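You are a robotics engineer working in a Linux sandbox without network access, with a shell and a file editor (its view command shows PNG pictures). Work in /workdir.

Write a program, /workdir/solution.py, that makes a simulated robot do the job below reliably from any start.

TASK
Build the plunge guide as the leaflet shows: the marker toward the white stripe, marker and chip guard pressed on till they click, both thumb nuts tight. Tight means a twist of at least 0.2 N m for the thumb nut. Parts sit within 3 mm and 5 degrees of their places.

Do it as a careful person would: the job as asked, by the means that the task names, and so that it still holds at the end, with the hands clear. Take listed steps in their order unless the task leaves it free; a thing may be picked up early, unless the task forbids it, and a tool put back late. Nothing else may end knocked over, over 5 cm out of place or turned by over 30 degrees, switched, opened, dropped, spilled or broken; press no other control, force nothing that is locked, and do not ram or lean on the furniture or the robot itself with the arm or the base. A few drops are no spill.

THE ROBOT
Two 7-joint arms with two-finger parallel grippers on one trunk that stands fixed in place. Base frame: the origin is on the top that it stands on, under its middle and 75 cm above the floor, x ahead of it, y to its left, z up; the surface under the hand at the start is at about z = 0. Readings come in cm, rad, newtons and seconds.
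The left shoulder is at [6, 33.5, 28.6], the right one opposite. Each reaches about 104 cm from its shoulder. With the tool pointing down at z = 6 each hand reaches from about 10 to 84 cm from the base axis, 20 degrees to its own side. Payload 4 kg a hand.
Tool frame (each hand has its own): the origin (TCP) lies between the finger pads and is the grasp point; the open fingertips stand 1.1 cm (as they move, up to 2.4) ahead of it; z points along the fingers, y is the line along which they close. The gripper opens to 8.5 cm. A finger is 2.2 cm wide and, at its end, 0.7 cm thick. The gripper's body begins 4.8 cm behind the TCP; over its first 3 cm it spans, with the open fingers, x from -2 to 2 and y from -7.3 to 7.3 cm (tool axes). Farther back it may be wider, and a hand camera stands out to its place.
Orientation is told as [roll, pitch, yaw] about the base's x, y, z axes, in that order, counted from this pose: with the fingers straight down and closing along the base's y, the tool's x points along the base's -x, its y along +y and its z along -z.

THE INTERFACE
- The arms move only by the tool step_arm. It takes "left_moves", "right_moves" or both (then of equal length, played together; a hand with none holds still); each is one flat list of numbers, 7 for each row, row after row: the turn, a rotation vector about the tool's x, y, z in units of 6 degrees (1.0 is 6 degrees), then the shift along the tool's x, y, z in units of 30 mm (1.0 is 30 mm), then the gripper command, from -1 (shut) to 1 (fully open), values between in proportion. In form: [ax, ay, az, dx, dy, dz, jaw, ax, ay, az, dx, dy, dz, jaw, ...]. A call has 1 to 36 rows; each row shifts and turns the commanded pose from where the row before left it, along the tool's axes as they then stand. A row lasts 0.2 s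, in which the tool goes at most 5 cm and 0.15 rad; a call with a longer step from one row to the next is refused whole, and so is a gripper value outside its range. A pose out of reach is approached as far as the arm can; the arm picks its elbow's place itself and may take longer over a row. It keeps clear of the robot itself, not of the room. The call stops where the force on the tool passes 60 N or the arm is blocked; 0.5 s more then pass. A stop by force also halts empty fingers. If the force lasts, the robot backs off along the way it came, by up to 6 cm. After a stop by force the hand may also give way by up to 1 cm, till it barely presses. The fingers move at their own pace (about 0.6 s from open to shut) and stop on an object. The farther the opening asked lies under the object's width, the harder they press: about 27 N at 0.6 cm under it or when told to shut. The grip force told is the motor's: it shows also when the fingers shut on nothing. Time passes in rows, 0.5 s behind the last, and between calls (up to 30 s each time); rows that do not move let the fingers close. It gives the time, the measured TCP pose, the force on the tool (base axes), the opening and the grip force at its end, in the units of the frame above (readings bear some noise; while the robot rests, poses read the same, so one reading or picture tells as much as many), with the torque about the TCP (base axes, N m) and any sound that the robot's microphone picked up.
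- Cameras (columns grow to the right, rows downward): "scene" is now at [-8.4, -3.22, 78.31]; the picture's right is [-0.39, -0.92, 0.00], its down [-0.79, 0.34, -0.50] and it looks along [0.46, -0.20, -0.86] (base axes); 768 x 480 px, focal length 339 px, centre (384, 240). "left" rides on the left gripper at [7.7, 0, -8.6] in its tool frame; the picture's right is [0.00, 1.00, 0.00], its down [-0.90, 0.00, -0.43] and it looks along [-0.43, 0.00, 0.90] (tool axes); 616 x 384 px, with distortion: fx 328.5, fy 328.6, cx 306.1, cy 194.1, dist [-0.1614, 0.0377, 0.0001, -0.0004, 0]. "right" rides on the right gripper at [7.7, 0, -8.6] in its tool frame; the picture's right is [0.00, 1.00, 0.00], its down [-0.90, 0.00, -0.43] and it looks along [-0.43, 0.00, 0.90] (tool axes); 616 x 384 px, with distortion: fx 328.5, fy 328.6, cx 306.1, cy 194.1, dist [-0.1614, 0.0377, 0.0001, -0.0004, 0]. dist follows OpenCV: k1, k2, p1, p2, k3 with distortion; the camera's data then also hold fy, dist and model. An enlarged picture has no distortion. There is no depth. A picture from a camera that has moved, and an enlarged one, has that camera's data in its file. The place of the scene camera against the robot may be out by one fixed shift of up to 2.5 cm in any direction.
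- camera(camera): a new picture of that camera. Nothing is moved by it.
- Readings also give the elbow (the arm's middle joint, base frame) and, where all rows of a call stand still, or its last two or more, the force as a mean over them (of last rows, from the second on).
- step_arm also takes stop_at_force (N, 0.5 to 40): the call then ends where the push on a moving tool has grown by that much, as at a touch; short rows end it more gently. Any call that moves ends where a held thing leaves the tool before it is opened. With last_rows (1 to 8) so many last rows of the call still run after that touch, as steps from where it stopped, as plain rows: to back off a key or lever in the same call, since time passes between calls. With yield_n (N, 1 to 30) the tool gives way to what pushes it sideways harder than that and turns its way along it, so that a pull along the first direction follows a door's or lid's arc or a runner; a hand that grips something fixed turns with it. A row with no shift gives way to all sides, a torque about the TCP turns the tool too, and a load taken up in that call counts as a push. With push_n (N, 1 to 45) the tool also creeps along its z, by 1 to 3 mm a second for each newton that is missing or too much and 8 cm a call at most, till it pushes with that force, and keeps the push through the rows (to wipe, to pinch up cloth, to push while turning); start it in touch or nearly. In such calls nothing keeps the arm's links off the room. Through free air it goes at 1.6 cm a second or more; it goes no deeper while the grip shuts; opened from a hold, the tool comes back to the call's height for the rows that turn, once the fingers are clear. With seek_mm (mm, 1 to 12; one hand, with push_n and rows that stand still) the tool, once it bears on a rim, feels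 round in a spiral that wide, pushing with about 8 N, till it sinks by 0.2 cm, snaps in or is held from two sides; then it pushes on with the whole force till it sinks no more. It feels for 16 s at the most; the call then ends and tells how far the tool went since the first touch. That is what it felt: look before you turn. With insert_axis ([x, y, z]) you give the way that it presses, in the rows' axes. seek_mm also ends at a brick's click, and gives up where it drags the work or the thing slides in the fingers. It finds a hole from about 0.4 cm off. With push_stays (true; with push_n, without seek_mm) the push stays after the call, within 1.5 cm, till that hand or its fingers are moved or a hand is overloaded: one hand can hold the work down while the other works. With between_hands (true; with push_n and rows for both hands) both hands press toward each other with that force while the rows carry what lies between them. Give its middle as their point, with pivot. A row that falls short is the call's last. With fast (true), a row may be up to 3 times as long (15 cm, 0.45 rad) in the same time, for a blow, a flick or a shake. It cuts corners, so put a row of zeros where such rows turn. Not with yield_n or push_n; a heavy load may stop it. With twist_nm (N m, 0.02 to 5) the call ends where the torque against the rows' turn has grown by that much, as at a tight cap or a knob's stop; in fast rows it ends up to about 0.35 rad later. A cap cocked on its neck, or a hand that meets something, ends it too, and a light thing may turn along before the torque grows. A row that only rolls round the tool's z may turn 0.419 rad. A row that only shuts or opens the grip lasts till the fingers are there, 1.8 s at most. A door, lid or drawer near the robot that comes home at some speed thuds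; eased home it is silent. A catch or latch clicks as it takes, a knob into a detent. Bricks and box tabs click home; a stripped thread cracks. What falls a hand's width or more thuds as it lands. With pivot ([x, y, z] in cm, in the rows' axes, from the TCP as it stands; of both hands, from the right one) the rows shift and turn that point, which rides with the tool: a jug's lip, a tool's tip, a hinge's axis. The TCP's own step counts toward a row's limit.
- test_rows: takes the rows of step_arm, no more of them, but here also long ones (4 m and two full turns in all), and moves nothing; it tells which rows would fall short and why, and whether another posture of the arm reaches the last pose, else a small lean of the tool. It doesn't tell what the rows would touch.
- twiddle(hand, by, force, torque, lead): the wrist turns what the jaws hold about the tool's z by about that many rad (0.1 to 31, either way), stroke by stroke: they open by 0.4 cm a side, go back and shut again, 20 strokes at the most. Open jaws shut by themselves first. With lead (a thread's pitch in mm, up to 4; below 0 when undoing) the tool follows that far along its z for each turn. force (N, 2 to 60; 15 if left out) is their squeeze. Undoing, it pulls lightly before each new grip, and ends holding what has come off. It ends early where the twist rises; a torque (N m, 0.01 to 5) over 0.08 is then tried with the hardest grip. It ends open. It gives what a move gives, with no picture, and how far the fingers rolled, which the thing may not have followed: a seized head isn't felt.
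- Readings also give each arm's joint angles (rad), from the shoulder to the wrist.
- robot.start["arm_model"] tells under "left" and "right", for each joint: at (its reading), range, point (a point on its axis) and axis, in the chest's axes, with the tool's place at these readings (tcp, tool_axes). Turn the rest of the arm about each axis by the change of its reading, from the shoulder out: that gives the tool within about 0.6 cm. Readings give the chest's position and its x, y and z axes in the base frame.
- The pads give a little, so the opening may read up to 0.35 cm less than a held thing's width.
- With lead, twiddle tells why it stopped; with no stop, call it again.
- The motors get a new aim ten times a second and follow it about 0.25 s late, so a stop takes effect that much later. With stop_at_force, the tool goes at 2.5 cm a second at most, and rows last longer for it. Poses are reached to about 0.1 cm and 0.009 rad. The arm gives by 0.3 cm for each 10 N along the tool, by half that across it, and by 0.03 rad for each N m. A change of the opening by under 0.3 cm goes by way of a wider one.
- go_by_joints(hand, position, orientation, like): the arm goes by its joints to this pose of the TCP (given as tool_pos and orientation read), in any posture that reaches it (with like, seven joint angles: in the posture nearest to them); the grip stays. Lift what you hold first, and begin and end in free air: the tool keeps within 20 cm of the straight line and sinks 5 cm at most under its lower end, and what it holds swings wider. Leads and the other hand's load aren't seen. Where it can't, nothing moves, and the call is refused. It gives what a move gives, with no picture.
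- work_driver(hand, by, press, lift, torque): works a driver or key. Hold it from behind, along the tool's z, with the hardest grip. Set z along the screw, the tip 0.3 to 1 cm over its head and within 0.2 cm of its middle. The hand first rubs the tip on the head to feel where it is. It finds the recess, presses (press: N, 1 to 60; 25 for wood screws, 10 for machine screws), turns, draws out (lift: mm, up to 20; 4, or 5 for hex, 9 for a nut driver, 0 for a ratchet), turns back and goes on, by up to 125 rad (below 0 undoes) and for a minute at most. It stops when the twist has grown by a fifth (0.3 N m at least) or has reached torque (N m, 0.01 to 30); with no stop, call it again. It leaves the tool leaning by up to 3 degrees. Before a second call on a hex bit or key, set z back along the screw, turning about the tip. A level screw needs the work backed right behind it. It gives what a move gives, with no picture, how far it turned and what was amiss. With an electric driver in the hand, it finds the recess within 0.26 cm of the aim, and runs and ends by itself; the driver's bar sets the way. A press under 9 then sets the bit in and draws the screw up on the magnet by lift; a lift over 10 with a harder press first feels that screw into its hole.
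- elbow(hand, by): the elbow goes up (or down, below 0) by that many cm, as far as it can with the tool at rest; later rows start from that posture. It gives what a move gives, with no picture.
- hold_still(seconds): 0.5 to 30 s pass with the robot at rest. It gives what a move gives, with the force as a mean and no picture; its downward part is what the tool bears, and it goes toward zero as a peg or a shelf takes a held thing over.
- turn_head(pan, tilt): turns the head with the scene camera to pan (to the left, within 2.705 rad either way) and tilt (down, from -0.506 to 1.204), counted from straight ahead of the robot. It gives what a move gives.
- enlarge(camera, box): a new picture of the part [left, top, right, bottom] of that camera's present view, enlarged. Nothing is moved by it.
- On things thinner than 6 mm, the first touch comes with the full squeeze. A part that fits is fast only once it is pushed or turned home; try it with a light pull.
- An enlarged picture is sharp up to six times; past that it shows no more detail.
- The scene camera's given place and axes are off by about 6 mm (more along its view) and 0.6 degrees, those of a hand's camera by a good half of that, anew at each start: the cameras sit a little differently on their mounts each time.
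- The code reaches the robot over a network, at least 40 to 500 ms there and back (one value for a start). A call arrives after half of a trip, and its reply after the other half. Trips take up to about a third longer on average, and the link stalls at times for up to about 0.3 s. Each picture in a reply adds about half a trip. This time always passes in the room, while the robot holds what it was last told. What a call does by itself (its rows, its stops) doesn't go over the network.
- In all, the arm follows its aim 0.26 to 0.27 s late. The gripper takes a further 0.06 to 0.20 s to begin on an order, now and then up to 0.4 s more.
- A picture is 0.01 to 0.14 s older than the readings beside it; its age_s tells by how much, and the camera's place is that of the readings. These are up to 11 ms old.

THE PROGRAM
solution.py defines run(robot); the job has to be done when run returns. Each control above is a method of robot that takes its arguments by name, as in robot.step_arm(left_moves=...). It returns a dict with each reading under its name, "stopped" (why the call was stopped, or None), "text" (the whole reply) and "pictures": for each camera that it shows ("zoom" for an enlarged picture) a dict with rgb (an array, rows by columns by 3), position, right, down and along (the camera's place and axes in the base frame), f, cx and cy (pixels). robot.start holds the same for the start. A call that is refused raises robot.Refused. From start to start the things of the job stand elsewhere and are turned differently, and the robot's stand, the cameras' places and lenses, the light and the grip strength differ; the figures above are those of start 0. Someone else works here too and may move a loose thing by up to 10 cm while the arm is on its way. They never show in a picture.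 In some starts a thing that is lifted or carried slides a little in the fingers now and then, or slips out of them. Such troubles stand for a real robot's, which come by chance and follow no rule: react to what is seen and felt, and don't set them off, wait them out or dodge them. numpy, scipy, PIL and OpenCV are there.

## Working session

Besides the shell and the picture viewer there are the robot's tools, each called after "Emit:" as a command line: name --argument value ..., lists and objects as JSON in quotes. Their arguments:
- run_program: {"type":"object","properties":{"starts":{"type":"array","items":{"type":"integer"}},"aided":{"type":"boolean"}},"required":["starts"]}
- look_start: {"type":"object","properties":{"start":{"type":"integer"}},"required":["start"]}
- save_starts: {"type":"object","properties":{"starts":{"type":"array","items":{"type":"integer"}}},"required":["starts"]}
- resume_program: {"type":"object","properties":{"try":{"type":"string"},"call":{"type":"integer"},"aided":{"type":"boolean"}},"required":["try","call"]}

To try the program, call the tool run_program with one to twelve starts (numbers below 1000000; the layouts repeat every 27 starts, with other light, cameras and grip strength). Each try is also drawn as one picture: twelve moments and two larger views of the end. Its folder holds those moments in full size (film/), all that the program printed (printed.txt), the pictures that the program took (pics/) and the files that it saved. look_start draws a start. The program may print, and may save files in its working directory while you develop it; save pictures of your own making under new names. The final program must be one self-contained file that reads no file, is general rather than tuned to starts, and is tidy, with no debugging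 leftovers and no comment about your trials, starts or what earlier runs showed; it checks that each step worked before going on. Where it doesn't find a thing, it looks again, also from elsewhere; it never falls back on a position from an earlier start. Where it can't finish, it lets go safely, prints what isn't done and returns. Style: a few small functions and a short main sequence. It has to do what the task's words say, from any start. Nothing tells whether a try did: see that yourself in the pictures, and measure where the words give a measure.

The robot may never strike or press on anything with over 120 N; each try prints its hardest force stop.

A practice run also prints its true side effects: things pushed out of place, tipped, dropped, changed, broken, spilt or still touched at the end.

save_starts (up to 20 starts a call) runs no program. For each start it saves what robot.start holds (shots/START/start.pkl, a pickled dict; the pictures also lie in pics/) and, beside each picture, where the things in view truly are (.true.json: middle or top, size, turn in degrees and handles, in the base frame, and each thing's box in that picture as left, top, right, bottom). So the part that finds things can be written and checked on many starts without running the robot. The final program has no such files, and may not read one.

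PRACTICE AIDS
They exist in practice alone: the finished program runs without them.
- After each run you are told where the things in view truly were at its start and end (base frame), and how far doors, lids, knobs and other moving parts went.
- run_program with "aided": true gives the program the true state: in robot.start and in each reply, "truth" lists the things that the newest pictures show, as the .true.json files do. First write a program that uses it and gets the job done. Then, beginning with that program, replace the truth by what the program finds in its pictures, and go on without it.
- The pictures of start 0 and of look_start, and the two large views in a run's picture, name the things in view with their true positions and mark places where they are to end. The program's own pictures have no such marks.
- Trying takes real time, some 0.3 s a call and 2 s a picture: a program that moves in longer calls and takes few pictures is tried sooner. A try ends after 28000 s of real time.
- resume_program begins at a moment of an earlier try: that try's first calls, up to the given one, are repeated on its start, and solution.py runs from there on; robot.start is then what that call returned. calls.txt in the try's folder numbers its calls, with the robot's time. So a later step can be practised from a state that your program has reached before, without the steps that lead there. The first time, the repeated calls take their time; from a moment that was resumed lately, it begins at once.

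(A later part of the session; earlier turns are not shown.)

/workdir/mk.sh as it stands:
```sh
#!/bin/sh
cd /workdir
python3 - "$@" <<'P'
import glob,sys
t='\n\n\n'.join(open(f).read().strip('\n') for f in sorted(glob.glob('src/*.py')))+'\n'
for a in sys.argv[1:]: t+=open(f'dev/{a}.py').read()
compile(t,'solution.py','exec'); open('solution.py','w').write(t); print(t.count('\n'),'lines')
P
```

View /workdir/runs/026_start56/film.png

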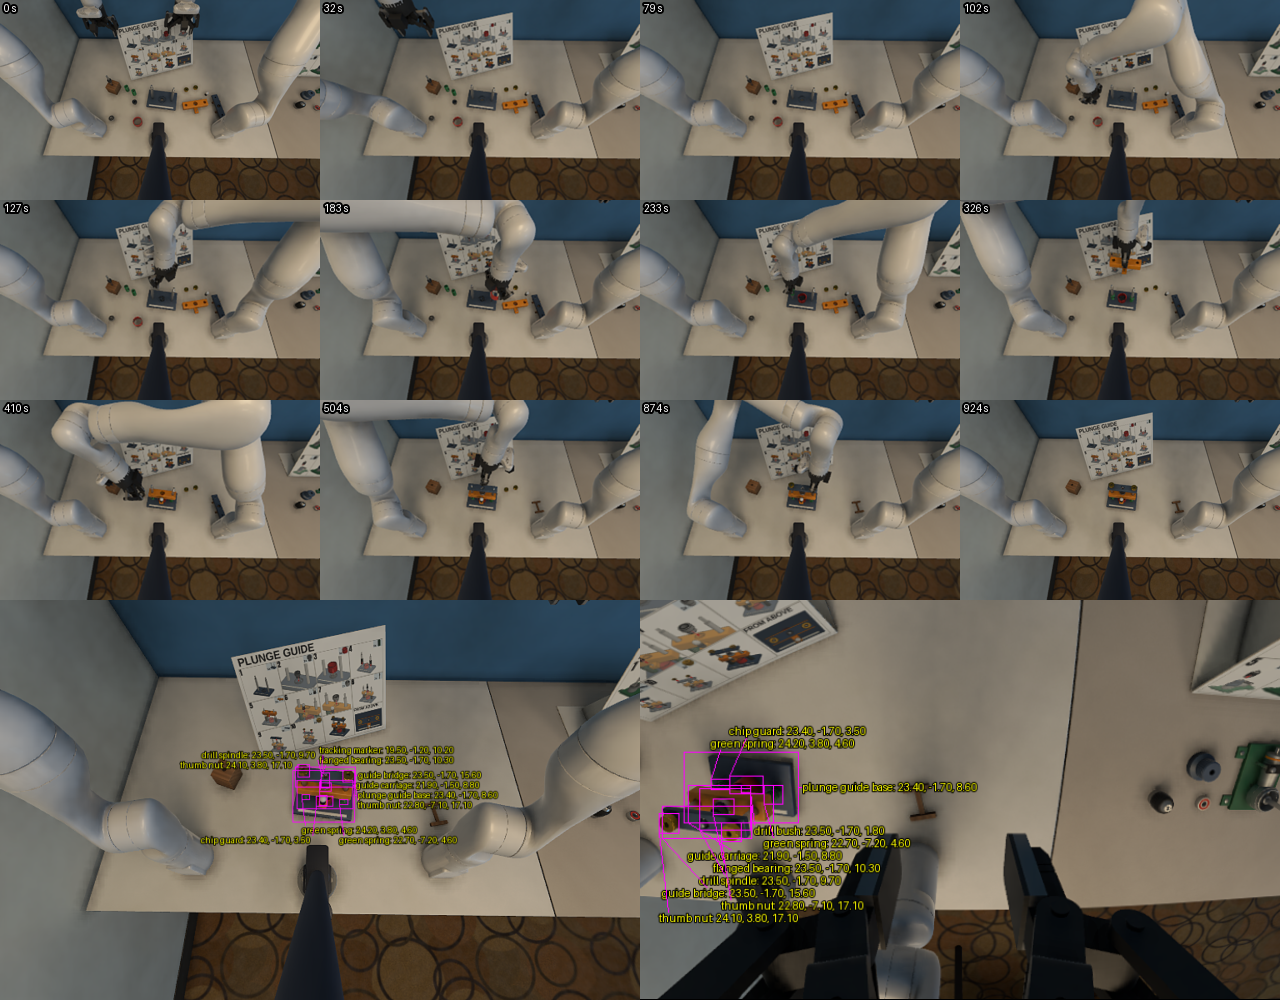

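Emit:
run_program --starts '[66,67,68,69,70,71,72,73,74,75,76,77]'

```text
start 66: the program ran to its end; ended at 1032 s after 348 calls; force stops 0; side effects: none; picture: runs/027_start66/film.png
truly, at the start (base frame, cm): plunge guide base middle [25.1, 3.2, 8.6], turned -100.0 degrees; drill bush middle [14.8, 14.1, 1.4], turned -100.0 degrees; green spring middle [30.9, 18.1, 2.8], turned -88.0 degrees; green spring middle [26.8, 15.9, 2.8], turned 5.0 degrees; guide carriage middle [10.5, -13.9, 1.5], turned -67.0 degrees; flanged bearing middle [22.9, 33.3, 1.2], turned -129.0 degrees; drill spindle middle [36.3, 33.1, 7.8], turned -75.0 degrees; guide bridge middle [24.5, -29.1, 1.6], turned -26.0 degrees; chip guard middle [22.9, 25.0, 1.7], turned -99.0 degrees; tracking marker middle [19.5, -39.8, 1.7], turned -82.0 degrees; thumb nut middle [31.8, -10.5, 0.9], turned -59.0 degrees; thumb nut middle [32.2, -18.7, 0.9], turned -81.0 degrees; leaflet middle [53.0, -4.6, 13.3], turned -73.0 degrees; spindle stand middle [36.3, 33.0, 3.0], turned -75.0 degrees; bridge rest middle [24.5, -29.1, 0.5], turned -28.0 degrees
truly, at the end (base frame, cm): plunge guide base middle [25.0, 3.2, 8.6], turned -100.0 degrees; drill bush middle [25.1, 3.2, 1.8], turned -140.0 degrees; green spring middle [24.1, -2.1, 4.6], turned -77.0 degrees; green spring middle [26.0, 8.6, 4.6], turned 11.0 degrees; guide carriage middle [23.5, 3.5, 8.8], turned -100.0 degrees; flanged bearing middle [25.1, 3.2, 10.3], turned -80.0 degrees; drill spindle middle [25.1, 3.2, 9.7], turned -145.0 degrees; guide bridge middle [25.0, 3.3, 15.6], turned -101.0 degrees; chip guard middle [25.0, 3.2, 3.5], turned -139.0 degrees; tracking marker middle [21.1, 4.0,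 10.2], turned 27.0 degrees; thumb nut middle [24.0, -2.2, 17.1], turned -71.0 degrees; thumb nut middle [26.0, 8.6, 17.1], turned -86.0 degrees
the spindle isn't seen in its place; looking again

start 67: the program ran to its end; ended at 1092 s after 436 calls; force stops 0; side effects: none; picture: runs/027_start67/film.png
truly, at the start (base frame, cm): plunge guide base middle [24.2, 10.8, 8.6], turned -87.0 degrees; drill bush middle [14.2, 16.5, 1.4], turned -75.0 degrees; green spring middle [25.7, 23.2, 2.8], turned -76.0 degrees; green spring middle [14.4, 29.2, 2.8], turned -54.0 degrees; guide carriage middle [13.0, -7.8, 1.5], turned -95.0 degrees; flanged bearing middle [19.5, 43.0, 1.2], turned -117.0 degrees; drill spindle middle [28.4, 36.6, 7.8], turned -89.0 degrees; guide bridge middle [17.2, -20.1, 1.6], turned 11.0 degrees; chip guard middle [29.6, 29.3, 1.7], turned -86.0 degrees; tracking marker middle [25.1, -27.8, 1.7], turned -121.0 degrees; thumb nut middle [24.2, -2.0, 0.9], turned -72.0 degrees; thumb nut middle [28.1, -16.8, 0.9], turned -121.0 degrees; leaflet middle [49.3, 11.1, 13.3], turned -74.0 degrees; spindle stand middle [28.4, 36.4, 3.0], turned -89.0 degrees; bridge rest middle [17.2, -20.1, 0.5], turned 9.0 degrees
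truly, at the end (base frame, cm): plunge guide base middle [24.2, 10.8, 8.6], turned -87.0 degrees; drill bush middle [24.2, 10.9, 1.8], turned -86.0 degrees; green spring middle [24.5, 5.3, 4.6], turned -59.0 degrees; green spring middle [23.8, 16.4, 4.6], turned -19.0 degrees; guide carriage middle [22.6, 10.8, 8.8], turned -87.0 degrees; flanged bearing middle [24.2, 10.9, 10.3], turned -131.0 degrees; drill spindle middle [24.2, 10.9, 9.7], turned 92.0 degrees; guide bridge middle [24.2, 10.8, 15.6], turned -86.0 degrees; chip guard middle [24.2, 10.8, 3.5], turned 21.0 degrees; tracking marker middle [20.2, 10.6, 10.2], turned -43.0 degrees; thumb nut middle [23.9, 16.3, 17.1], turned -60.0 degrees; thumb nut middle [24.5, 5.4, 17.1], turned -125.0 degrees
the spring slipped out; looking again
the spindle slipped out; looking again
the fingers missed the thumb nut; looking again
the thumb nut slipped out; looking again

start 68: the program ran to its end; ended at 962 s after 380 calls; force stops 0; side effects: none; picture: runs/027_start68/film.png
truly, at the start (base frame, cm): plunge guide base middle [20.8, 4.8, 8.6], turned -78.0 degrees; drill bush middle [4.4, 12.7, 1.4], turned -74.0 degrees; green spring middle [30.9, 18.1, 2.8], turned -64.0 degrees; green spring middle [25.9, 20.7, 2.8], turned 7.0 degrees; guide carriage middle [8.7, -14.2, 1.5], turned -89.0 degrees; flanged bearing middle [4.6, 24.1, 1.2], turned -67.0 degrees; drill spindle middle [28.4, 36.8, 7.8], turned -87.0 degrees; guide bridge middle [20.2, -29.7, 1.6], turned -19.0 degrees; chip guard middle [14.2, 26.5, 1.7], turned -73.0 degrees; tracking marker middle [23.3, -39.6, 1.7], turned -67.0 degrees; thumb nut middle [31.5, -12.3, 0.9], turned -82.0 degrees; thumb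 nut middle [24.9, -15.6, 0.9], turned -73.0 degrees; leaflet middle [48.1, -9.3, 13.3], turned -101.0 degrees; spindle stand middle [28.4, 36.7, 3.0], turned -87.0 degrees
truly, at the end (base frame, cm): plunge guide base middle [20.8, 4.8, 8.6], turned -78.0 degrees; drill bush middle [20.8, 4.7, 1.8], turned -107.0 degrees; green spring middle [19.7, 10.1, 4.6], turned -57.0 degrees; green spring middle [21.9, -0.7, 4.6], turned -13.0 degrees; guide carriage middle [19.3, 4.4, 8.8], turned -78.0 degrees; flanged bearing middle [20.8, 4.7, 10.3], turned 147.0 degrees; drill spindle middle [20.8, 4.7, 9.7], turned -151.0 degrees; guide bridge middle [20.8, 4.7, 15.6], turned -78.0 degrees; chip guard middle [20.8, 4.8, 3.5], turned -44.0 degrees; tracking marker middle [16.9, 3.9, 10.2], turned 19.0 degrees; thumb nut middle [22.0, -0.6, 17.1], turned -72.0 degrees; thumb nut middle [19.7, 10.1, 17.1], turned -45.0 degrees
the fingers missed the chip guard; looking again

start 69: the program ran to its end; ended at 945 s after 347 calls; force stops 0; side effects: none; picture: runs/027_start69/film.png
truly, at the start (base frame, cm): plunge guide base middle [25.3, 10.6, 8.6], turned -89.0 degrees; drill bush middle [7.7, 13.9, 1.4], turned -65.0 degrees; green spring middle [27.0, 23.5, 2.8], turned -112.0 degrees; green spring middle [20.0, 23.4, 2.8], turned -9.0 degrees; guide carriage middle [12.8, -4.4, 1.5], turned -96.0 degrees; flanged bearing middle [16.7, 37.0, 1.2], turned -78.0 degrees; drill spindle middle [38.7, 38.8, 7.8], turned -54.0 degrees; guide bridge middle [24.4, -23.3, 1.6], turned -31.0 degrees; chip guard middle [24.4, 33.7, 1.7], turned -92.0 degrees; tracking marker middle [28.2, -33.1, 1.7], turned -106.0 degrees; thumb nut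 middle [21.8, -0.9, 0.9], turned -93.0 degrees; thumb nut middle [25.8, -11.2, 0.9], turned -66.0 degrees; leaflet middle [49.6, 9.4, 13.3], turned -73.0 degrees; spindle stand middle [38.8, 38.7, 3.0], turned -54.0 degrees; bridge rest middle [24.4, -23.3, 0.5], turned -33.0 degrees
truly, at the end (base frame, cm): plunge guide base middle [25.3, 10.6, 8.6], turned -89.0 degrees; drill bush middle [25.3, 10.6, 1.8], turned -109.0 degrees; green spring middle [25.4, 5.1, 4.6], turned -99.0 degrees; green spring middle [25.2, 16.1, 4.6], turned 0.0 degrees; guide carriage middle [23.7, 10.6, 8.8], turned -89.0 degrees; flanged bearing middle [25.3, 10.6, 10.3], turned -40.0 degrees; drill spindle middle [25.4, 10.6, 9.7], turned -109.0 degrees; guide bridge middle [25.3, 10.6, 15.6], turned -89.0 degrees; chip guard middle [25.3, 10.6, 3.5], turned -122.0 degrees; tracking marker middle [21.3, 10.5, 10.2], turned 149.0 degrees; thumb nut middle [25.3, 16.1, 17.1], turned -63.0 degrees; thumb nut middle [25.4, 5.1, 17.1], turned -73.0 degrees
the bearing slipped out; looking again

start 70: the program ran to its end; ended at 1466 s after 560 calls; force stops 0; side effects: none; picture: runs/027_start70/film.png
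truly, at the start (base frame, cm): plunge guide base middle [21.9, 8.7, 8.6], turned -66.0 degrees; drill bush middle [16.7, 24.6, 1.4], turned -74.0 degrees; green spring middle [22.0, 22.5, 2.8], turned -93.0 degrees; green spring middle [29.6, 28.8, 2.8], turned -3.0 degrees; guide carriage middle [21.3, -10.7, 1.5], turned -85.0 degrees; drill spindle middle [27.2, 39.3, 7.8], turned -76.0 degrees; guide bridge middle [24.6, -24.5, 1.6], turned -1.0 degrees; chip guard middle [7.9, 21.9, 1.7], turned -101.0 degrees; tracking marker middle [13.1, -20.0, 1.7], turned -52.0 degrees; thumb nut middle [32.6, -4.7, 0.9], turned -87.0 degrees; thumb nut middle [37.9, -10.8, 0.9], turned -64.0 degrees; leaflet middle [48.2, 21.4, 13.3], turned -72.0 degrees; spindle stand middle [27.3, 39.2, 3.0], turned -76.0 degrees; bridge rest middle [24.6, -24.5, 0.5], turned -3.0 degrees
truly, at the end (base frame, cm): plunge guide base middle [21.9, 8.7, 8.6], turned -66.0 degrees; drill bush middle [22.0, 8.7, 1.8], turned -13.0 degrees; green spring middle [19.7, 13.8, 4.6], turned -91.0 degrees; green spring middle [24.2, 3.7, 4.6], turned -1.0 degrees; guide carriage middle [20.5, 8.1, 8.8], turned -66.0 degrees; flanged bearing middle [21.9, 8.7, 10.3], turned -141.0 degrees; drill spindle middle [21.9, 8.7, 9.7], turned -171.0 degrees; guide bridge middle [22.0, 8.7, 15.6], turned -66.0 degrees; chip guard middle [21.9, 8.7, 3.5], turned 13.0 degrees; tracking marker middle [18.3, 7.1, 10.2], turned 17.0 degrees; thumb nut middle [24.2, 3.7, 17.1], turned -111.0 degrees; thumb nut middle [19.7, 13.8, 17.1], turned -75.0 degrees
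the bearing slipped out; looking again
the fingers missed the bearing; looking again
the thumb nut slipped out; looking again

start 71: the program ran to its end; ended at 1125 s after 405 calls; force stops 0; side effects: none; picture: runs/027_start71/film.png
truly, at the start (base frame, cm): plunge guide base middle [26.7, 18.1, 8.6], turned -90.0 degrees; drill bush middle [14.3, 24.3, 1.4], turned -123.0 degrees; green spring middle [26.8, 31.4, 2.8], turned -98.0 degrees; green spring middle [20.0, 32.0, 2.8], turned -5.0 degrees; guide carriage middle [11.8, 2.7, 1.5], turned -97.0 degrees; flanged bearing middle [22.9, 50.9, 1.2], turned -69.0 degrees; drill spindle middle [35.1, 39.4, 7.8], turned -110.0 degrees; guide bridge middle [29.4, -12.9, 1.6], turned 1.0 degrees; chip guard middle [21.0, 43.6, 1.7], turned -71.0 degrees; tracking marker middle [26.3, -20.0, 1.7], turned -92.0 degrees; thumb nut middle [34.5, 1.1, 0.9], turned -101.0 degrees; thumb nut middle [40.0, -2.4, 0.9], turned -64.0 degrees; leaflet middle [54.5, 15.5, 13.3], turned -91.0 degrees; spindle stand middle [35.1, 39.3, 3.0], turned -110.0 degrees; bridge rest middle [29.4, -12.9, 0.5], turned -1.0 degrees
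truly, at the end (base frame, cm): plunge guide base middle [26.7, 18.1, 8.6], turned -90.0 degrees; drill bush middle [26.8, 18.1, 1.8], turned -19.0 degrees; green spring middle [26.7, 12.5, 4.6], turned -109.0 degrees; green spring middle [26.8, 23.6, 4.6], turned -9.0 degrees; guide carriage middle [25.1, 18.1, 8.8], turned -90.0 degrees; flanged bearing middle [26.8, 18.1, 10.3], turned -173.0 degrees; drill spindle middle [26.8, 18.1, 9.7], turned -163.0 degrees; guide bridge middle [26.7, 18.1, 15.6], turned -90.0 degrees; chip guard middle [26.7, 18.1, 3.5], turned 33.0 degrees; tracking marker middle [22.7, 18.1, 10.2], turned -17.0 degrees; thumb nut middle [26.7, 23.6, 17.1], turned -75.0 degrees; thumb nut middle [26.7, 12.6, 17.1], turned -56.0 degrees
the spindle isn't seen in its place; looking again

start 72: the program ran to its end; ended at 908 s after 356 calls; force stops 0; side effects: none; picture: runs/027_start72/film.png
truly, at the start (base frame, cm): plunge guide base middle [23.0, 9.4, 8.6], turned -113.0 degrees; drill bush middle [11.5, 17.6, 1.4], turned -99.0 degrees; green spring middle [34.8, 16.0, 2.8], turned -95.0 degrees; green spring middle [35.4, 28.7, 2.8], turned -36.0 degrees; guide carriage middle [19.5, -12.5, 1.5], turned -101.0 degrees; flanged bearing middle [24.5, 43.5, 1.2], turned -115.0 degrees; drill spindle middle [33.8, 38.3, 7.8], turned -94.0 degrees; guide bridge middle [32.3, -28.1, 1.6], turned 21.0 degrees; chip guard middle [19.0, 34.5, 1.7], turned -98.0 degrees; tracking marker middle [10.1, -24.1, 1.7], turned -75.0 degrees; thumb nut middle [35.7, 0.0, 0.9], turned -66.0 degrees; thumb nut middle [30.9, -14.1, 0.9], turned -75.0 degrees; leaflet middle [53.5, 8.1, 13.3], turned -95.0 degrees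; spindle stand middle [33.8, 38.2, 3.0], turned -94.0 degrees; bridge rest middle [32.3, -28.1, 0.5], turned 19.0 degrees
truly, at the end (base frame, cm): plunge guide base middle [23.0, 9.4, 8.6], turned -113.0 degrees; drill bush middle [23.0, 9.4, 1.8], turned -151.0 degrees; green spring middle [20.9, 4.3, 4.6], turned -94.0 degrees; green spring middle [25.1, 14.5, 4.6], turned -42.0 degrees; guide carriage middle [21.5, 10.0, 8.8], turned -113.0 degrees; flanged bearing middle [23.0, 9.4, 10.3], turned 146.0 degrees; drill spindle middle [23.0, 9.4, 9.7], turned -112.0 degrees; guide bridge middle [22.9, 9.4, 15.6], turned 67.0 degrees; chip guard middle [23.0, 9.4, 3.5], turned 0.0 degrees; tracking marker middle [19.3, 11.0, 10.2], turned -158.0 degrees; thumb nut middle [20.8, 4.4, 17.1], turned -17.0 degrees; thumb nut middle [25.1, 14.5, 17.1], turned -104.0 degrees

start 73: the program ran to its end; ended at 908 s after 367 calls; force stops 0; side effects: none; picture: runs/027_start73/film.png
truly, at the start (base frame, cm): plunge guide base middle [21.2, 19.4, 8.6], turned -82.0 degrees; drill bush middle [20.4, 33.3, 1.4], turned -121.0 degrees; green spring middle [28.1, 32.0, 2.8], turned -101.0 degrees; green spring middle [37.7, 36.2, 2.8], turned -12.0 degrees; guide carriage middle [23.0, -2.9, 1.5], turned -89.0 degrees; drill spindle middle [34.5, 50.1, 7.8], turned -112.0 degrees; guide bridge middle [30.8, -15.0, 1.6], turned 0.0 degrees; chip guard middle [19.0, 44.2, 1.7], turned -114.0 degrees; tracking marker middle [20.0, -26.0, 1.7], turned -83.0 degrees; thumb nut middle [31.5, 10.2, 0.9], turned -114.0 degrees; thumb nut middle [36.1, -0.5, 0.9], turned -127.0 degrees; leaflet middle [55.6, 22.4, 13.3], turned -91.0 degrees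; spindle stand middle [34.5, 50.0, 3.0], turned -112.0 degrees; bridge rest middle [30.8, -15.0, 0.5], turned -2.0 degrees
truly, at the end (base frame, cm): plunge guide base middle [21.3, 19.4, 8.6], turned -82.0 degrees; drill bush middle [21.3, 19.4, 1.8], turned 172.0 degrees; green spring middle [20.5, 24.8, 4.6], turned -101.0 degrees; green spring middle [22.0, 13.9, 4.6], turned -72.0 degrees; guide carriage middle [19.7, 19.1, 8.8], turned -82.0 degrees; flanged bearing middle [21.3, 19.4, 10.3], turned 129.0 degrees; drill spindle middle [21.3, 19.3, 9.7], turned 158.0 degrees; guide bridge middle [21.3, 19.4, 15.6], turned 98.0 degrees; chip guard middle [21.3, 19.4, 3.5], turned 179.0 degrees; tracking marker middle [17.3, 18.8, 10.2], turned 76.0 degrees; thumb nut middle [22.1, 13.9, 17.1], turned -4.0 degrees; thumb nut middle [20.5, 24.8, 17.1], turned -62.0 degrees

start 74: the program ran to its end; ended at 962 s after 409 calls; force stops 0; side effects: none; picture: runs/027_start74/film.png
truly, at the start (base frame, cm): plunge guide base middle [26.9, -10.1, 8.6], turned -84.0 degrees; drill bush middle [14.2, -0.6, 1.4], turned -122.0 degrees; green spring middle [19.7, 4.9, 2.8], turned -60.0 degrees; green spring middle [26.1, 12.1, 2.8], turned -41.0 degrees; guide carriage middle [9.3, -16.6, 1.5], turned -128.0 degrees; flanged bearing middle [9.2, 15.5, 1.2], turned -126.0 degrees; drill spindle middle [28.3, 22.7, 7.8], turned -101.0 degrees; guide bridge middle [19.9, -33.7, 1.6], turned 36.0 degrees; chip guard middle [16.3, 11.4, 1.7], turned -91.0 degrees; tracking marker middle [26.9, -51.8, 1.7], turned -58.0 degrees; thumb nut middle [31.1, -26.0, 0.9], turned -99.0 degrees; thumb nut middle [36.7, -35.7, 0.9], turned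 -112.0 degrees; leaflet middle [49.3, -6.2, 13.3], turned -103.0 degrees; spindle stand middle [28.3, 22.6, 3.0], turned -101.0 degrees; bridge rest middle [19.9, -33.7, 0.5], turned 34.0 degrees
truly, at the end (base frame, cm): plunge guide base middle [26.8, -10.1, 8.6], turned -84.0 degrees; green spring middle [26.3, -4.6, 4.6], turned -84.0 degrees; green spring middle [27.3, -15.6, 4.6], turned -92.0 degrees; guide carriage middle [25.2, -10.2, 8.8], turned -84.0 degrees; flanged bearing middle [26.8, -10.1, 10.3], turned -74.0 degrees; drill spindle middle [26.8, -10.0, 9.7], turned -159.0 degrees; guide bridge middle [26.8, -10.1, 15.6], turned 96.0 degrees; chip guard middle [26.8, -10.1, 3.5], turned -115.0 degrees; tracking marker middle [22.8, -10.5, 10.2], turned -7.0 degrees; thumb nut middle [26.2, -4.6, 17.1], turned -8.0 degrees; thumb nut middle [27.4, -15.6, 17.1], turned -45.0 degrees
the fingers missed the thumb nut; looking again

start 75: the program ran to its end; ended at 902 s after 358 calls; force stops 0; side effects: none; picture: runs/027_start75/film.png
truly, at the start (base frame, cm): plunge guide base middle [24.2, 10.6, 8.6], turned -86.0 degrees; drill bush middle [13.7, 21.1, 1.4], turned -56.0 degrees; green spring middle [14.6, 16.0, 2.8], turned -69.0 degrees; green spring middle [36.8, 30.5, 2.8], turned -56.0 degrees; guide carriage middle [11.5, -0.1, 1.5], turned -79.0 degrees; flanged bearing middle [30.4, 35.6, 1.2], turned -57.0 degrees; drill spindle middle [40.0, 37.8, 7.8], turned -103.0 degrees; guide bridge middle [13.1, -19.5, 1.6], turned -32.0 degrees; chip guard middle [25.4, 27.6, 1.7], turned -67.0 degrees; tracking marker middle [30.0, -23.3, 1.7], turned -87.0 degrees; thumb nut middle [22.3, -9.1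, 0.9], turned -113.0 degrees; thumb nut middle [29.2, -12.3, 0.9], turned -61.0 degrees; leaflet middle [49.4, 0.0, 13.3], turned -107.0 degrees; spindle stand middle [40.0, 37.7, 3.0], turned -103.0 degrees; bridge rest middle [13.1, -19.5, 0.5], turned -34.0 degrees
truly, at the end (base frame, cm): plunge guide base middle [24.2, 10.6, 8.6], turned -86.0 degrees; drill bush middle [24.2, 10.5, 1.8], turned 37.0 degrees; green spring middle [24.5, 5.1, 4.6], turned -77.0 degrees; green spring middle [23.7, 16.1, 4.6], turned -108.0 degrees; guide carriage middle [22.6, 10.4, 8.8], turned -86.0 degrees; flanged bearing middle [24.2, 10.5, 10.3], turned 7.0 degrees; drill spindle middle [24.2, 10.5, 9.7], turned -174.0 degrees; guide bridge middle [24.2, 10.6, 15.6], turned -86.0 degrees; chip guard middle [24.2, 10.6, 3.5], turned -92.0 degrees; tracking marker middle [20.2, 10.2, 10.2], turned -82.0 degrees; thumb nut middle [24.6, 5.1, 17.1], turned -147.0 degrees; thumb nut middle [23.8, 16.0, 17.1], turned -60.0 degrees

start 76: the program ran to its end; ended at 993 s after 377 calls; force stops 0; side effects: none; picture: runs/027_start76/film.png
truly, at the start (base frame, cm): plunge guide base middle [19.8, 19.0, 8.6], turned -109.0 degrees; drill bush middle [15.8, 34.0, 1.4], turned -101.0 degrees; green spring middle [36.3, 19.7, 2.8], turned -61.0 degrees; green spring middle [32.6, 40.4, 2.8], turned -50.0 degrees; guide carriage middle [17.9, -1.9, 1.5], turned -108.0 degrees; drill spindle middle [29.9, 48.0, 7.8], turned -52.0 degrees; guide bridge middle [30.2, -17.2, 1.6], turned -30.0 degrees; chip guard middle [23.3, 37.7, 1.7], turned -97.0 degrees; tracking marker middle [11.3, -12.7, 1.7], turned -89.0 degrees; thumb nut middle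 [26.6, 1.4, 0.9], turned -93.0 degrees; thumb nut middle [33.2, -2.9, 0.9], turned -115.0 degrees; spindle stand middle [30.0, 48.0, 3.0], turned -52.0 degrees; leaflet middle [53.7, 24.8, 13.3], turned -83.0 degrees; bridge rest middle [30.2, -17.2, 0.5], turned -32.0 degrees
truly, at the end (base frame, cm): plunge guide base middle [19.8, 19.0, 8.6], turned -108.0 degrees; drill bush middle [19.8, 19.0, 1.8], turned -78.0 degrees; green spring middle [21.6, 24.2, 4.6], turned -44.0 degrees; green spring middle [18.1, 13.7, 4.6], turned -166.0 degrees; guide carriage middle [18.3, 19.5, 8.8], turned -108.0 degrees; flanged bearing middle [19.8, 19.0, 10.3], turned 166.0 degrees; drill spindle middle [19.8, 19.0, 9.7], turned -168.0 degrees; guide bridge middle [19.8, 19.0, 15.6], turned 72.0 degrees; chip guard middle [19.8, 19.0, 3.5], turned -55.0 degrees; tracking marker middle [16.0, 20.2, 10.2], turned 12.0 degrees; thumb nut middle [21.5, 24.2, 17.1], turned -56.0 degrees; thumb nut middle [18.1, 13.7, 17.1], turned -63.0 degrees

start 77: the program ran to its end; ended at 1165 s after 481 calls; force stops 0; side effects: none; picture: runs/027_start77/film.png
truly, at the start (base frame, cm): plunge guide base middle [26.9, 19.0, 8.6], turned -76.0 degrees; drill bush middle [14.0, 28.4, 1.4], turned -79.0 degrees; green spring middle [23.6, 31.7, 2.8], turned -66.0 degrees; green spring middle [29.6, 42.6, 2.8], turned -10.0 degrees; guide carriage middle [19.1, -2.5, 1.5], turned -104.0 degrees; drill spindle middle [26.1, 52.2, 7.8], turned -94.0 degrees; guide bridge middle [33.8, -9.6, 1.6], turned 4.0 degrees; chip guard middle [22.2, 39.2, 1.7], turned -73.0 degrees; tracking marker middle [11.3, -20.6, 1.7], turned -110.0 degrees; thumb nut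 middle [31.7, 4.4, 0.9], turned -84.0 degrees; thumb nut middle [36.1, -1.4, 0.9], turned -92.0 degrees; leaflet middle [48.1, 27.2, 13.3], turned -89.0 degrees; bridge rest middle [33.8, -9.6, 0.5], turned 2.0 degrees; spindle stand middle [26.0, 52.1, 3.0], turned -94.0 degrees
truly, at the end (base frame, cm): plunge guide base middle [27.0, 18.7, 8.6], turned -79.0 degrees; green spring middle [25.9, 24.1, 4.6], turned -62.0 degrees; green spring middle [28.1, 13.3, 4.6], turned -68.0 degrees; guide carriage middle [25.4, 18.4, 8.8], turned -79.0 degrees; flanged bearing middle [27.0, 18.7, 10.3], turned 116.0 degrees; drill spindle middle [27.0, 18.7, 9.7], turned 175.0 degrees; guide bridge middle [26.9, 18.7, 15.6], turned 101.0 degrees; chip guard middle [27.0, 18.7, 3.5], turned -122.0 degrees; tracking marker middle [23.1, 18.0, 10.2], turned 105.0 degrees; thumb nut middle [26.0, 24.1, 17.1], turned -12.0 degrees; thumb nut middle [28.0, 13.3, 17.1], turned -3.0 degrees
the fingers missed the marker; looking again
the bridge isn't seen in its place; looking again
```

```bash
cd /workdir && ./mk.sh wrap quick
```

```text
1585 lines
```

Emit:
run_program --starts '[62,66,71,77,70,63]' --aided true

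```text
start 62: the program ran to its end; ended at 581 s after 328 calls; force stops 0; side effects: none; picture: runs/028_start62/film.png
truly, at the start (base frame, cm): plunge guide base middle [25.6, 2.3, 8.6], turned -88.0 degrees; drill bush middle [22.0, 15.4, 1.4], turned -61.0 degrees; green spring middle [16.6, 19.6, 2.8], turned -56.0 degrees; green spring middle [29.8, 23.7, 2.8], turned 12.0 degrees; guide carriage middle [22.0, -16.4, 1.5], turned -88.0 degrees; flanged bearing middle [17.3, 36.6, 1.2], turned -101.0 degrees; drill spindle middle [32.0, 33.3, 7.8], turned -57.0 degrees; guide bridge middle [33.6, -31.6, 1.6], turned 1.0 degrees; chip guard middle [8.5, 14.9, 1.7], turned -58.0 degrees; tracking marker middle [30.6, -25.2, 1.7], turned -61.0 degrees; thumb nut middle [29.8, -12.0, 0.9], turned -72.0 degrees; thumb nut middle [35.5, -13.5, 0.9], turned -119.0 degrees; leaflet middle [49.0, 1.9, 13.3], turned -91.0 degrees; spindle stand middle [32.0, 33.2, 3.0], turned -57.0 degrees; bridge rest middle [33.6, -31.6, 0.5], turned -1.0 degrees
truly, at the end (base frame, cm): plunge guide base middle [25.6, 2.3, 8.6], turned -88.0 degrees; drill bush middle [25.6, 2.3, 1.8], turned -88.0 degrees; green spring middle [25.5, 7.7, 4.6], turned -78.0 degrees; green spring middle [25.8, -3.3, 4.6], turned 28.0 degrees; guide carriage middle [24.0, 2.2, 8.8], turned -88.0 degrees; flanged bearing middle [25.6, 2.2, 10.3], turned -142.0 degrees; drill spindle middle [25.6, 2.3, 9.7], turned -118.0 degrees; guide bridge middle [25.6, 2.3, 15.6], turned 92.0 degrees; chip guard middle [25.6, 2.3, 3.5], turned -100.0 degrees; tracking marker middle [21.6, 2.1, 10.2], turned -179.0 degrees; thumb nut middle [25.4, 7.8, 17.7], turned -61.0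 degrees; thumb nut middle [25.8, -3.2, 17.7], turned 14.0 degrees

start 66: the program ran to its end; ended at 584 s after 324 calls; force stops 0; side effects: none; picture: runs/028_start66/film.png
truly, at the start (base frame, cm): plunge guide base middle [25.1, 3.2, 8.6], turned -100.0 degrees; drill bush middle [14.8, 14.1, 1.4], turned -100.0 degrees; green spring middle [30.9, 18.1, 2.8], turned -88.0 degrees; green spring middle [26.8, 15.9, 2.8], turned 5.0 degrees; guide carriage middle [10.5, -13.9, 1.5], turned -67.0 degrees; flanged bearing middle [22.9, 33.3, 1.2], turned -129.0 degrees; drill spindle middle [36.3, 33.1, 7.8], turned -75.0 degrees; guide bridge middle [24.5, -29.1, 1.6], turned -26.0 degrees; chip guard middle [22.9, 25.0, 1.7], turned -99.0 degrees; tracking marker middle [19.5, -39.8, 1.7], turned -82.0 degrees; thumb nut middle [31.8, -10.5, 0.9], turned -59.0 degrees; thumb nut middle [32.2, -18.7, 0.9], turned -81.0 degrees; leaflet middle [53.0, -4.6, 13.3], turned -73.0 degrees; spindle stand middle [36.3, 33.0, 3.0], turned -75.0 degrees; bridge rest middle [24.5, -29.1, 0.5], turned -28.0 degrees
truly, at the end (base frame, cm): plunge guide base middle [25.1, 3.2, 8.6], turned -100.0 degrees; drill bush middle [25.1, 3.2, 1.8], turned -139.0 degrees; green spring middle [24.1, -2.2, 4.6], turned -80.0 degrees; green spring middle [26.0, 8.6, 4.6], turned 18.0 degrees; guide carriage middle [23.5, 3.5, 8.8], turned -100.0 degrees; flanged bearing middle [25.2, 3.2, 10.3], turned -168.0 degrees; drill spindle middle [25.2, 3.2, 9.7], turned -146.0 degrees; guide bridge middle [25.1, 3.2, 15.6], turned -100.0 degrees; chip guard middle [25.1, 3.2, 3.5], turned -137.0 degrees; tracking marker middle [21.2, 3.9, 10.2], turned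 28.0 degrees; thumb nut middle [24.2, -2.2, 17.7], turned -56.0 degrees; thumb nut middle [26.0, 8.6, 17.7], turned -76.0 degrees

start 71: the program ran to its end; ended at 784 s after 372 calls; force stops 0; side effects: none; picture: runs/028_start71/film.png
truly, at the start (base frame, cm): plunge guide base middle [26.7, 18.1, 8.6], turned -90.0 degrees; drill bush middle [14.3, 24.3, 1.4], turned -123.0 degrees; green spring middle [26.8, 31.4, 2.8], turned -98.0 degrees; green spring middle [20.0, 32.0, 2.8], turned -5.0 degrees; guide carriage middle [11.8, 2.7, 1.5], turned -97.0 degrees; flanged bearing middle [22.9, 50.9, 1.2], turned -69.0 degrees; drill spindle middle [35.1, 39.4, 7.8], turned -110.0 degrees; guide bridge middle [29.4, -12.9, 1.6], turned 1.0 degrees; chip guard middle [21.0, 43.6, 1.7], turned -71.0 degrees; tracking marker middle [26.3, -20.0, 1.7], turned -92.0 degrees; thumb nut middle [34.5, 1.1, 0.9], turned -101.0 degrees; thumb nut middle [40.0, -2.4, 0.9], turned -64.0 degrees; leaflet middle [54.5, 15.5, 13.3], turned -91.0 degrees; spindle stand middle [35.1, 39.3, 3.0], turned -110.0 degrees; bridge rest middle [29.4, -12.9, 0.5], turned -1.0 degrees
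truly, at the end (base frame, cm): plunge guide base middle [26.8, 18.1, 8.6], turned -90.0 degrees; drill bush middle [26.8, 18.1, 1.8], turned -19.0 degrees; green spring middle [26.8, 12.7, 4.6], turned -104.0 degrees; green spring middle [26.7, 23.6, 4.6], turned -24.0 degrees; guide carriage middle [25.2, 18.1, 8.8], turned -90.0 degrees; flanged bearing middle [26.8, 18.1, 10.3], turned -173.0 degrees; drill spindle middle [26.8, 18.1, 9.7], turned -180.0 degrees; guide bridge middle [26.8, 18.1, 15.6], turned -90.0 degrees; chip guard middle [26.8, 18.1, 3.5], turned 34.0 degrees; tracking marker middle [22.8, 18.1, 10.2], turned 163.0 degrees; thumb nut middle [26.7, 23.6, 17.7], turned -7.0 degrees; thumb nut middle [26.8, 12.6, 17.7], turned -88.0 degrees

start 77: the program ran to its end; ended at 734 s after 404 calls; force stops 0; side effects: none; picture: runs/028_start77/film.png
truly, at the start (base frame, cm): plunge guide base middle [26.9, 19.0, 8.6], turned -76.0 degrees; drill bush middle [14.0, 28.4, 1.4], turned -79.0 degrees; green spring middle [23.6, 31.7, 2.8], turned -66.0 degrees; green spring middle [29.6, 42.6, 2.8], turned -10.0 degrees; guide carriage middle [19.1, -2.5, 1.5], turned -104.0 degrees; drill spindle middle [26.1, 52.2, 7.8], turned -94.0 degrees; guide bridge middle [33.8, -9.6, 1.6], turned 4.0 degrees; chip guard middle [22.2, 39.2, 1.7], turned -73.0 degrees; tracking marker middle [11.3, -20.6, 1.7], turned -110.0 degrees; thumb nut middle [31.7, 4.4, 0.9], turned -84.0 degrees; thumb nut middle [36.1, -1.4, 0.9], turned -92.0 degrees; leaflet middle [48.1, 27.2, 13.3], turned -89.0 degrees; bridge rest middle [33.8, -9.6, 0.5], turned 2.0 degrees; spindle stand middle [26.0, 52.1, 3.0], turned -94.0 degrees
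truly, at the end (base frame, cm): plunge guide base middle [26.9, 19.0, 8.6], turned -76.0 degrees; drill bush middle [26.9, 19.0, 1.8], turned -18.0 degrees; green spring middle [25.6, 24.4, 4.6], turned -54.0 degrees; green spring middle [28.2, 13.6, 4.6], turned -20.0 degrees; guide carriage middle [25.4, 18.6, 8.8], turned -76.0 degrees; flanged bearing middle [26.9, 18.9, 10.3], turned 119.0 degrees; drill spindle middle [26.9, 18.9, 9.7], turned -165.0 degrees; guide bridge middle [26.8, 18.9, 15.6], turned 104.0 degrees; chip guard middle [26.9, 19.0, 3.5], turned -44.0 degrees; tracking marker middle [23.0, 18.0, 10.2], turned -111.0 degrees; thumb nut middle [25.6, 24.3, 17.7], turned 8.0 degrees; thumb nut middle [28.2, 13.6, 17.7], turned -81.0 degrees
the fingers missed the chip guard; looking again

start 70: the program ran to its end; ended at 642 s after 377 calls; force stops 0; side effects: none; picture: runs/028_start70/film.png
truly, at the start (base frame, cm): plunge guide base middle [21.9, 8.7, 8.6], turned -66.0 degrees; drill bush middle [16.7, 24.6, 1.4], turned -74.0 degrees; green spring middle [22.0, 22.5, 2.8], turned -93.0 degrees; green spring middle [29.6, 28.8, 2.8], turned -3.0 degrees; guide carriage middle [21.3, -10.7, 1.5], turned -85.0 degrees; drill spindle middle [27.2, 39.3, 7.8], turned -76.0 degrees; guide bridge middle [24.6, -24.5, 1.6], turned -1.0 degrees; chip guard middle [7.9, 21.9, 1.7], turned -101.0 degrees; tracking marker middle [13.1, -20.0, 1.7], turned -52.0 degrees; thumb nut middle [32.6, -4.7, 0.9], turned -87.0 degrees; thumb nut middle [37.9, -10.8, 0.9], turned -64.0 degrees; leaflet middle [48.2, 21.4, 13.3], turned -72.0 degrees; spindle stand middle [27.3, 39.2, 3.0], turned -76.0 degrees; bridge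 rest middle [24.6, -24.5, 0.5], turned -3.0 degrees
truly, at the end (base frame, cm): plunge guide base middle [21.9, 8.6, 8.6], turned -66.0 degrees; drill bush middle [21.9, 8.6, 1.8], turned -15.0 degrees; green spring middle [19.6, 13.7, 4.6], turned -95.0 degrees; green spring middle [24.1, 3.6, 4.6], turned -4.0 degrees; guide carriage middle [20.4, 7.9, 8.8], turned -66.0 degrees; flanged bearing middle [21.9, 8.6, 10.3], turned -110.0 degrees; drill spindle middle [21.8, 8.6, 9.7], turned -170.0 degrees; guide bridge middle [21.9, 8.6, 15.6], turned -66.0 degrees; chip guard middle [21.9, 8.6, 3.5], turned 14.0 degrees; tracking marker middle [18.2, 7.0, 10.2], turned 17.0 degrees; thumb nut middle [24.2, 3.6, 17.7], turned 19.0 degrees; thumb nut middle [19.6, 13.6, 17.7], turned 58.0 degrees
the fingers missed the thumb nut; looking again

start 63: the program ran to its end; ended at 677 s after 386 calls; force stops 0; side effects: none; picture: runs/028_start63/film.png
truly, at the start (base frame, cm): plunge guide base middle [20.0, 19.5, 8.6], turned -70.0 degrees; drill bush middle [19.7, 33.3, 1.4], turned -107.0 degrees; green spring middle [32.1, 24.4, 2.8], turned -60.0 degrees; green spring middle [28.6, 36.4, 2.8], turned -50.0 degrees; guide carriage middle [12.1, -2.7, 1.5], turned -78.0 degrees; flanged bearing middle [21.4, 50.0, 1.2], turned -101.0 degrees; drill spindle middle [30.6, 49.6, 7.8], turned -71.0 degrees; guide bridge middle [13.2, -16.2, 1.6], turned 4.0 degrees; chip guard middle [21.7, 39.9, 1.7], turned -67.0 degrees; tracking marker middle [25.7, -15.2, 1.7], turned -89.0 degrees; thumb nut middle [21.7, 2.2, 0.9], turned -59.0 degrees; thumb nut middle [32.1, -2.0, 0.9], turned -52.0 degrees; leaflet middle [52.0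, 32.0, 13.3], turned -96.0 degrees; spindle stand middle [30.7, 49.5, 3.0], turned -71.0 degrees
truly, at the end (base frame, cm): plunge guide base middle [20.2, 19.5, 8.6], turned -68.0 degrees; drill bush middle [20.2, 19.5, 1.8], turned -68.0 degrees; green spring middle [18.0, 24.6, 4.6], turned -82.0 degrees; green spring middle [22.2, 14.4, 4.6], turned -64.0 degrees; guide carriage middle [18.7, 18.9, 8.8], turned -68.0 degrees; flanged bearing middle [20.2, 19.5, 10.3], turned 178.0 degrees; drill spindle middle [20.2, 19.5, 9.7], turned -125.0 degrees; guide bridge middle [20.2, 19.5, 15.6], turned -67.0 degrees; chip guard middle [20.2, 19.5, 3.5], turned -103.0 degrees; tracking marker middle [16.5, 17.9, 10.2], turned 69.0 degrees; thumb nut middle [18.1, 24.5, 17.7], turned -55.0 degrees; thumb nut middle [22.3, 14.4, 17.7], turned 51.0 degrees
the bridge isn't seen in its place; looking again
```

```bash
cd /workdir && cp old/solution_026.py solution.py && grep -n "bridge\|fit#.* base\|RELEASE\|  > " runs/028_start63/log.txt | tail -60 | cut -c1-230
```

```text
1:[2 3s]   > step_arm right hand out of reach, approached as far as the arm can: row 5 (row 5: joint 6 at its end (1 is at the shoulder); short by 1.1 cm and 0.0 rad)
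2:[9 24s]   fit#0 base l 0.95 at [20.23 19.07  0.  ] p0 d [0.05 0.02 0.  ] [-0.1 -0.2  0.1] true-off [ 0.23 -0.39  0.  ] tilt 0 yaw -0.0
3:[16 43s]   fit#1 base l 0.95 at [20.3  19.32 -0.08] p0 d [ 0.09  0.   -0.08] [ 0.  -0.2  0.1] true-off [ 0.29 -0.15 -0.08] tilt 0 yaw 0.0
4:[16 43s]   fit#2 base l 0.91 at [19.96 19.25 -0.12] p0 d [ 0.04 -0.04 -0.12] [-0.1 -0.2  0.1] true-off [-0.04 -0.22 -0.12] tilt 0 yaw 0.0
5:[16 43s]   fit#3 base l 0.92 at [19.83 19.6  -0.08] p0 d [-0.04 -0.05 -0.08] [-0.2 -0.   0.1] true-off [-0.15  0.11 -0.08] tilt 0 yaw 0.0
6:[16 43s]   fit#4 base l 0.94 at [20.08 19.5   0.01] p0 d [ 0.01 -0.01  0.01] [-0.1 -0.1 -0. ] true-off [0.09 0.02 0.01] tilt 0 yaw 0.0
7:[16 43s]   fit#5 base l 0.91 at [20.1  19.5  -0.03] p0 d [ 0.01  0.   -0.03] [ 0. -0. -0.] true-off [ 0.09  0.   -0.03] tilt 0 yaw 0.0
8:[16 43s]   fit#6 base l 0.91 at [20.1  19.51  0.01] p0 d [0.   0.   0.01] [-0.  -0.1 -0. ] true-off [0.1  0.02 0.01] tilt 0 yaw 0.0
10:[23 66s]   fit#7 base r 0.91 at [20.11 19.57 -0.04] p0 d [ 0.1   0.04 -0.04] [-0.1 -0.1 -0.4] true-off [ 0.12  0.09 -0.04] tilt 0 yaw -0.4
11:[23 66s]   fit#8 base r 0.96 at [20.1  19.47 -0.08] p0 d [ 0.04 -0.01 -0.08] [-0.1 -0.   0.4] true-off [ 0.11 -0.02 -0.08] tilt 0 yaw -0.4
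12:[23 66s]   fit#9 base r 0.98 at [20.06 19.48 -0.02] p0 d [ 0.02 -0.04 -0.02] [ 0.1  0.  -0.4] true-off [ 0.05 -0.03 -0.02] tilt 0 yaw -0.3
13:[23 66s]   fit#10 base r 0.92 at [20.07 19.53  0.01] p0 d [-0.   -0.    0.01] [-0.1 -0.1 -0.1] true-off [0.08 0.05 0.01] tilt 0 yaw -0.4
14:[23 66s]   fit#11 base r 0.96 at [20.05 19.51 -0.04] p0 d [ 0.01 -0.03 -0.04] [-0.1 -0.1  0. ] true-off [ 0.05  0.02 -0.04] tilt 0 yaw -0.3
15:[23 66s]   fit#12 base r 0.98 at [20.09 19.53  0.02] p0 d [0.01 0.02 0.02] [ 0.1 -0.   0. ] true-off [0.08 0.03 0.02] tilt 0 yaw -0.3
17:[29 82s]   fit#13 base l 0.79 at [20.2  19.36  0.  ] p0 d [-0.02 -0.01  0.  ] [0.  0.  0.4] true-off [ 0.2  -0.14  0.  ] tilt 0 yaw 0.0
26:[38 82s]   fit#22 bridge r 0.90 at [ 13.2  -16.22   1.  ] p0 d [-0.04 -0.01  0.  ] [ 0.   0.  -0.2] true-off [ 0.   -0.02  0.  ] tilt 0 yaw -0.3
43:[62 126s]   > step_arm stopped in row 7 (right hand): F; the commanded pose now lies on the row's line, as far along as the tool got
50:[76 144s]   fit#39 base r 0.96 at [20.06 19.54  0.  ] p0 d [-0.02 -0.02  0.  ] [ 0.   0.  -0.4] true-off [0.06 0.04 0.  ] tilt 0 yaw -0.4
65:[103 189s]   > step_arm stopped in row 8 (right hand): F; the commanded pose now lies on the row's line, as far along as the tool got
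72:[118 208s]   fit#51 base r 0.89 at [20.06 19.56  0.  ] p0 d [0.03 0.01 0.  ] [ 0.  0. -0.] true-off [0.06 0.06 0.  ] tilt 0 yaw -0.4
75:[125 218s]   > step_arm heard: snap
85:[142 242s]   fit#58 base r 0.93 at [20.05 19.52  0.  ] p0 d [-0.02 -0.02  0.  ] [0. 0. 0.] true-off [0.05 0.02 0.  ] tilt 0 yaw -0.4
97:[171 284s]   fit#65 base r 0.93 at [20.06 19.55  0.  ] p0 d [ 0.03 -0.03  0.  ] [0. 0. 0.] true-off [0.06 0.05 0.  ] tilt 0 yaw -0.3
110:[199 327s]   fit#72 base l 0.79 at [20.13 19.42  0.  ] p0 d [-0.   -0.08  0.  ] [0.  0.  0.2] true-off [ 0.13 -0.08  0.  ] tilt 0 yaw -0.1
122:[230 377s]   fit#79 base r 0.88 at [20.06 19.56  0.  ] p0 d [-0.01 -0.02  0.  ] [ 0.   0.  -0.1] true-off [0.06 0.06 0.  ] tilt 0 yaw -0.3
125:[238 387s]   > step_arm heard: snap
135:[258 421s]   fit#86 base l 0.82 at [20.03 19.55  0.  ] p0 d [0.06 0.02 0.  ] [0.  0.  0.4] true-off [0.03 0.05 0.  ] tilt 0 yaw 0.1
138:[265 431s]   > step_arm stopped in row 9 (left hand): F; the commanded pose now lies on the row's line, as far along as the tool got
148:[281 454s]   fit#93 base l 0.99 at [20.09 19.51  0.  ] p0 d [ 0.   -0.01  0.  ] [ 0.   0.  -0.1] true-off [0.09 0.01 0.  ] tilt 0 yaw 0.0
155:[295 473s] plan bridge done left 0 cost 0.8 via None cpu 0.0
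156:[298 480s]   fit#97 bridge l 0.91 at [ 13.26 -16.16   1.  ] p0 d [0.01 0.01 0.  ] [0.  0.  0.3] true-off [0.06 0.04 0.  ] tilt 0 yaw -180.0
157:[303 485s]   fit#98 bridge l 0.92 at [ 13.28 -16.16   1.  ] p0 d [-0.02  0.01  0.  ] [0. 0. 0.] true-off [0.08 0.04 0.  ] tilt 0 yaw -179.9
158:[303 485s]   fit#99 bridge l 0.92 at [ 13.28 -16.16   1.01] p0 d [-0.01 -0.    0.01] [-0. -0. -0.] true-off [0.08 0.04 0.01] tilt 0 yaw -179.9
159:[303 485s] take left bridge done w 3.39 q [-1.4  0.8  0.   1.7 -0.   0.7 -1.5] cpu 0.5
160:[306 493s]   fit#100 base l 0.75 at [20.1  19.57  0.  ] p0 d [0.   0.02 0.  ] [ 0.   0.  -0.1] true-off [0.1  0.07 0.  ] tilt 0 yaw -0.1
161:[308 496s]   fit#101 bridge l 0.81 at [20.1  19.61 20.17] p0 d [-0.04  0.02  0.01] [ 0.  -0.1 -0.2] true-off [ 0.    0.01 -0.03] tilt 0 yaw 179.8
162:[308 496s]   fit#102 bridge l 0.80 at [20.1  19.62 20.16] p0 d [-0.04  0.02  0.1 ] [ 0.  -0.1 -0.2] true-off [ 0.    0.01 -0.04] tilt 0 yaw 179.8
164:[313 502s]   > step_arm stopped in row 5 (left hand): F; the commanded pose now lies on the row's line, as far along as the tool got
165:[317 506s]   > step_arm stopped in row 5 (left hand): F; the commanded pose now lies on the row's line, as far along as the tool got
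166:[318 526s]   > step_arm the left tool went since the first touch: [0.05, -0.16, -0.06]
170:[322 531s]   fit#103 bridge l 0.43 at [20.19 19.54 14.79] p0 d [ 0.06  0.08 -0.21] [0. 0. 0.] true-off [-0.01  0.04 -0.21] tilt 0 yaw -3.1
171:[324 535s]   fit#104 bridge l 0.58 at [20.21 19.53 14.91] p0 d [ 0.07  0.1  -0.09] [0. 0. 0.] true-off [ 0.01  0.03 -0.09] tilt 0 yaw -3.1
172:[326 542s]   fit#105 bridge l 0.50 at [20.13 19.47 14.92] p0 d [ 0.11 -0.   -0.08] [0. 0. 0.] true-off [-0.07 -0.03 -0.08] tilt 0 yaw -3.1
173:[326 542s] inspect left bridge TROUBLE the bridge isn't seen in its place
174:[326 542s] RELEASE the bridge isn't seen in its place
175:[331 550s]   fit#106 base l 0.67 at [20.34 19.28  0.  ] p0 d [-0.02 -0.01  0.  ] [ 0.   0.  -0.2] true-off [ 0.14 -0.22  0.  ] tilt 0 yaw 1.0
176:[332 550s]   fit#107 base r 0.76 at [20.13 19.45  0.  ] p0 d [-0.03 -0.    0.  ] [0.  0.  0.2] true-off [-0.07 -0.05  0.  ] tilt 0 yaw 0.6
177:[333 550s]   fit#108 bridge l 0.81 at [20.34 19.27 15.  ] p0 d [ 0.03 -0.03  0.  ] [ 0.   0.  -0.3] true-off [ 0.14 -0.23  0.  ] tilt 0 yaw 0.1
179:[335 553s]   fit#109 bridge l 0.77 at [20.37 19.35 15.08] p0 d [0.19 0.18 0.08] [0. 0. 0.] true-off [ 0.17 -0.15  0.08] tilt 0 yaw -0.4
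180:[335 553s] inspect left bridge done w 4.37 q [ 0.4 -0.3  0.   1.8 -0.1  1.5  0.4] cpu 0.4
186:[348 572s]   fit#113 base r 0.95 at [20.18 19.46  0.  ] p0 d [ 0.01 -0.    0.  ] [0. 0. 0.] true-off [-0.02 -0.04  0.  ] tilt 0 yaw 0.6
189:[354 581s]   > step_arm stopped in row 7 (right hand): F; the commanded pose now lies on the row's line, as far along as the tool got
192:[357 614s]   > twiddle fingers rolled: 3.997 | strokes: 3
202:[372 636s]   fit#120 base r 0.93 at [20.18 19.51  0.  ] p0 d [0.01 0.02 0.  ] [ 0.  0. -0.] true-off [-0.02  0.01  0.  ] tilt 0 yaw -0.4
205:[378 643s]   > step_arm stopped in row 6 (right hand): F; the commanded pose now lies on the row's line, as far along as the tool got
208:[381 668s]   > twiddle fingers rolled: 3.997 | strokes: 3
```

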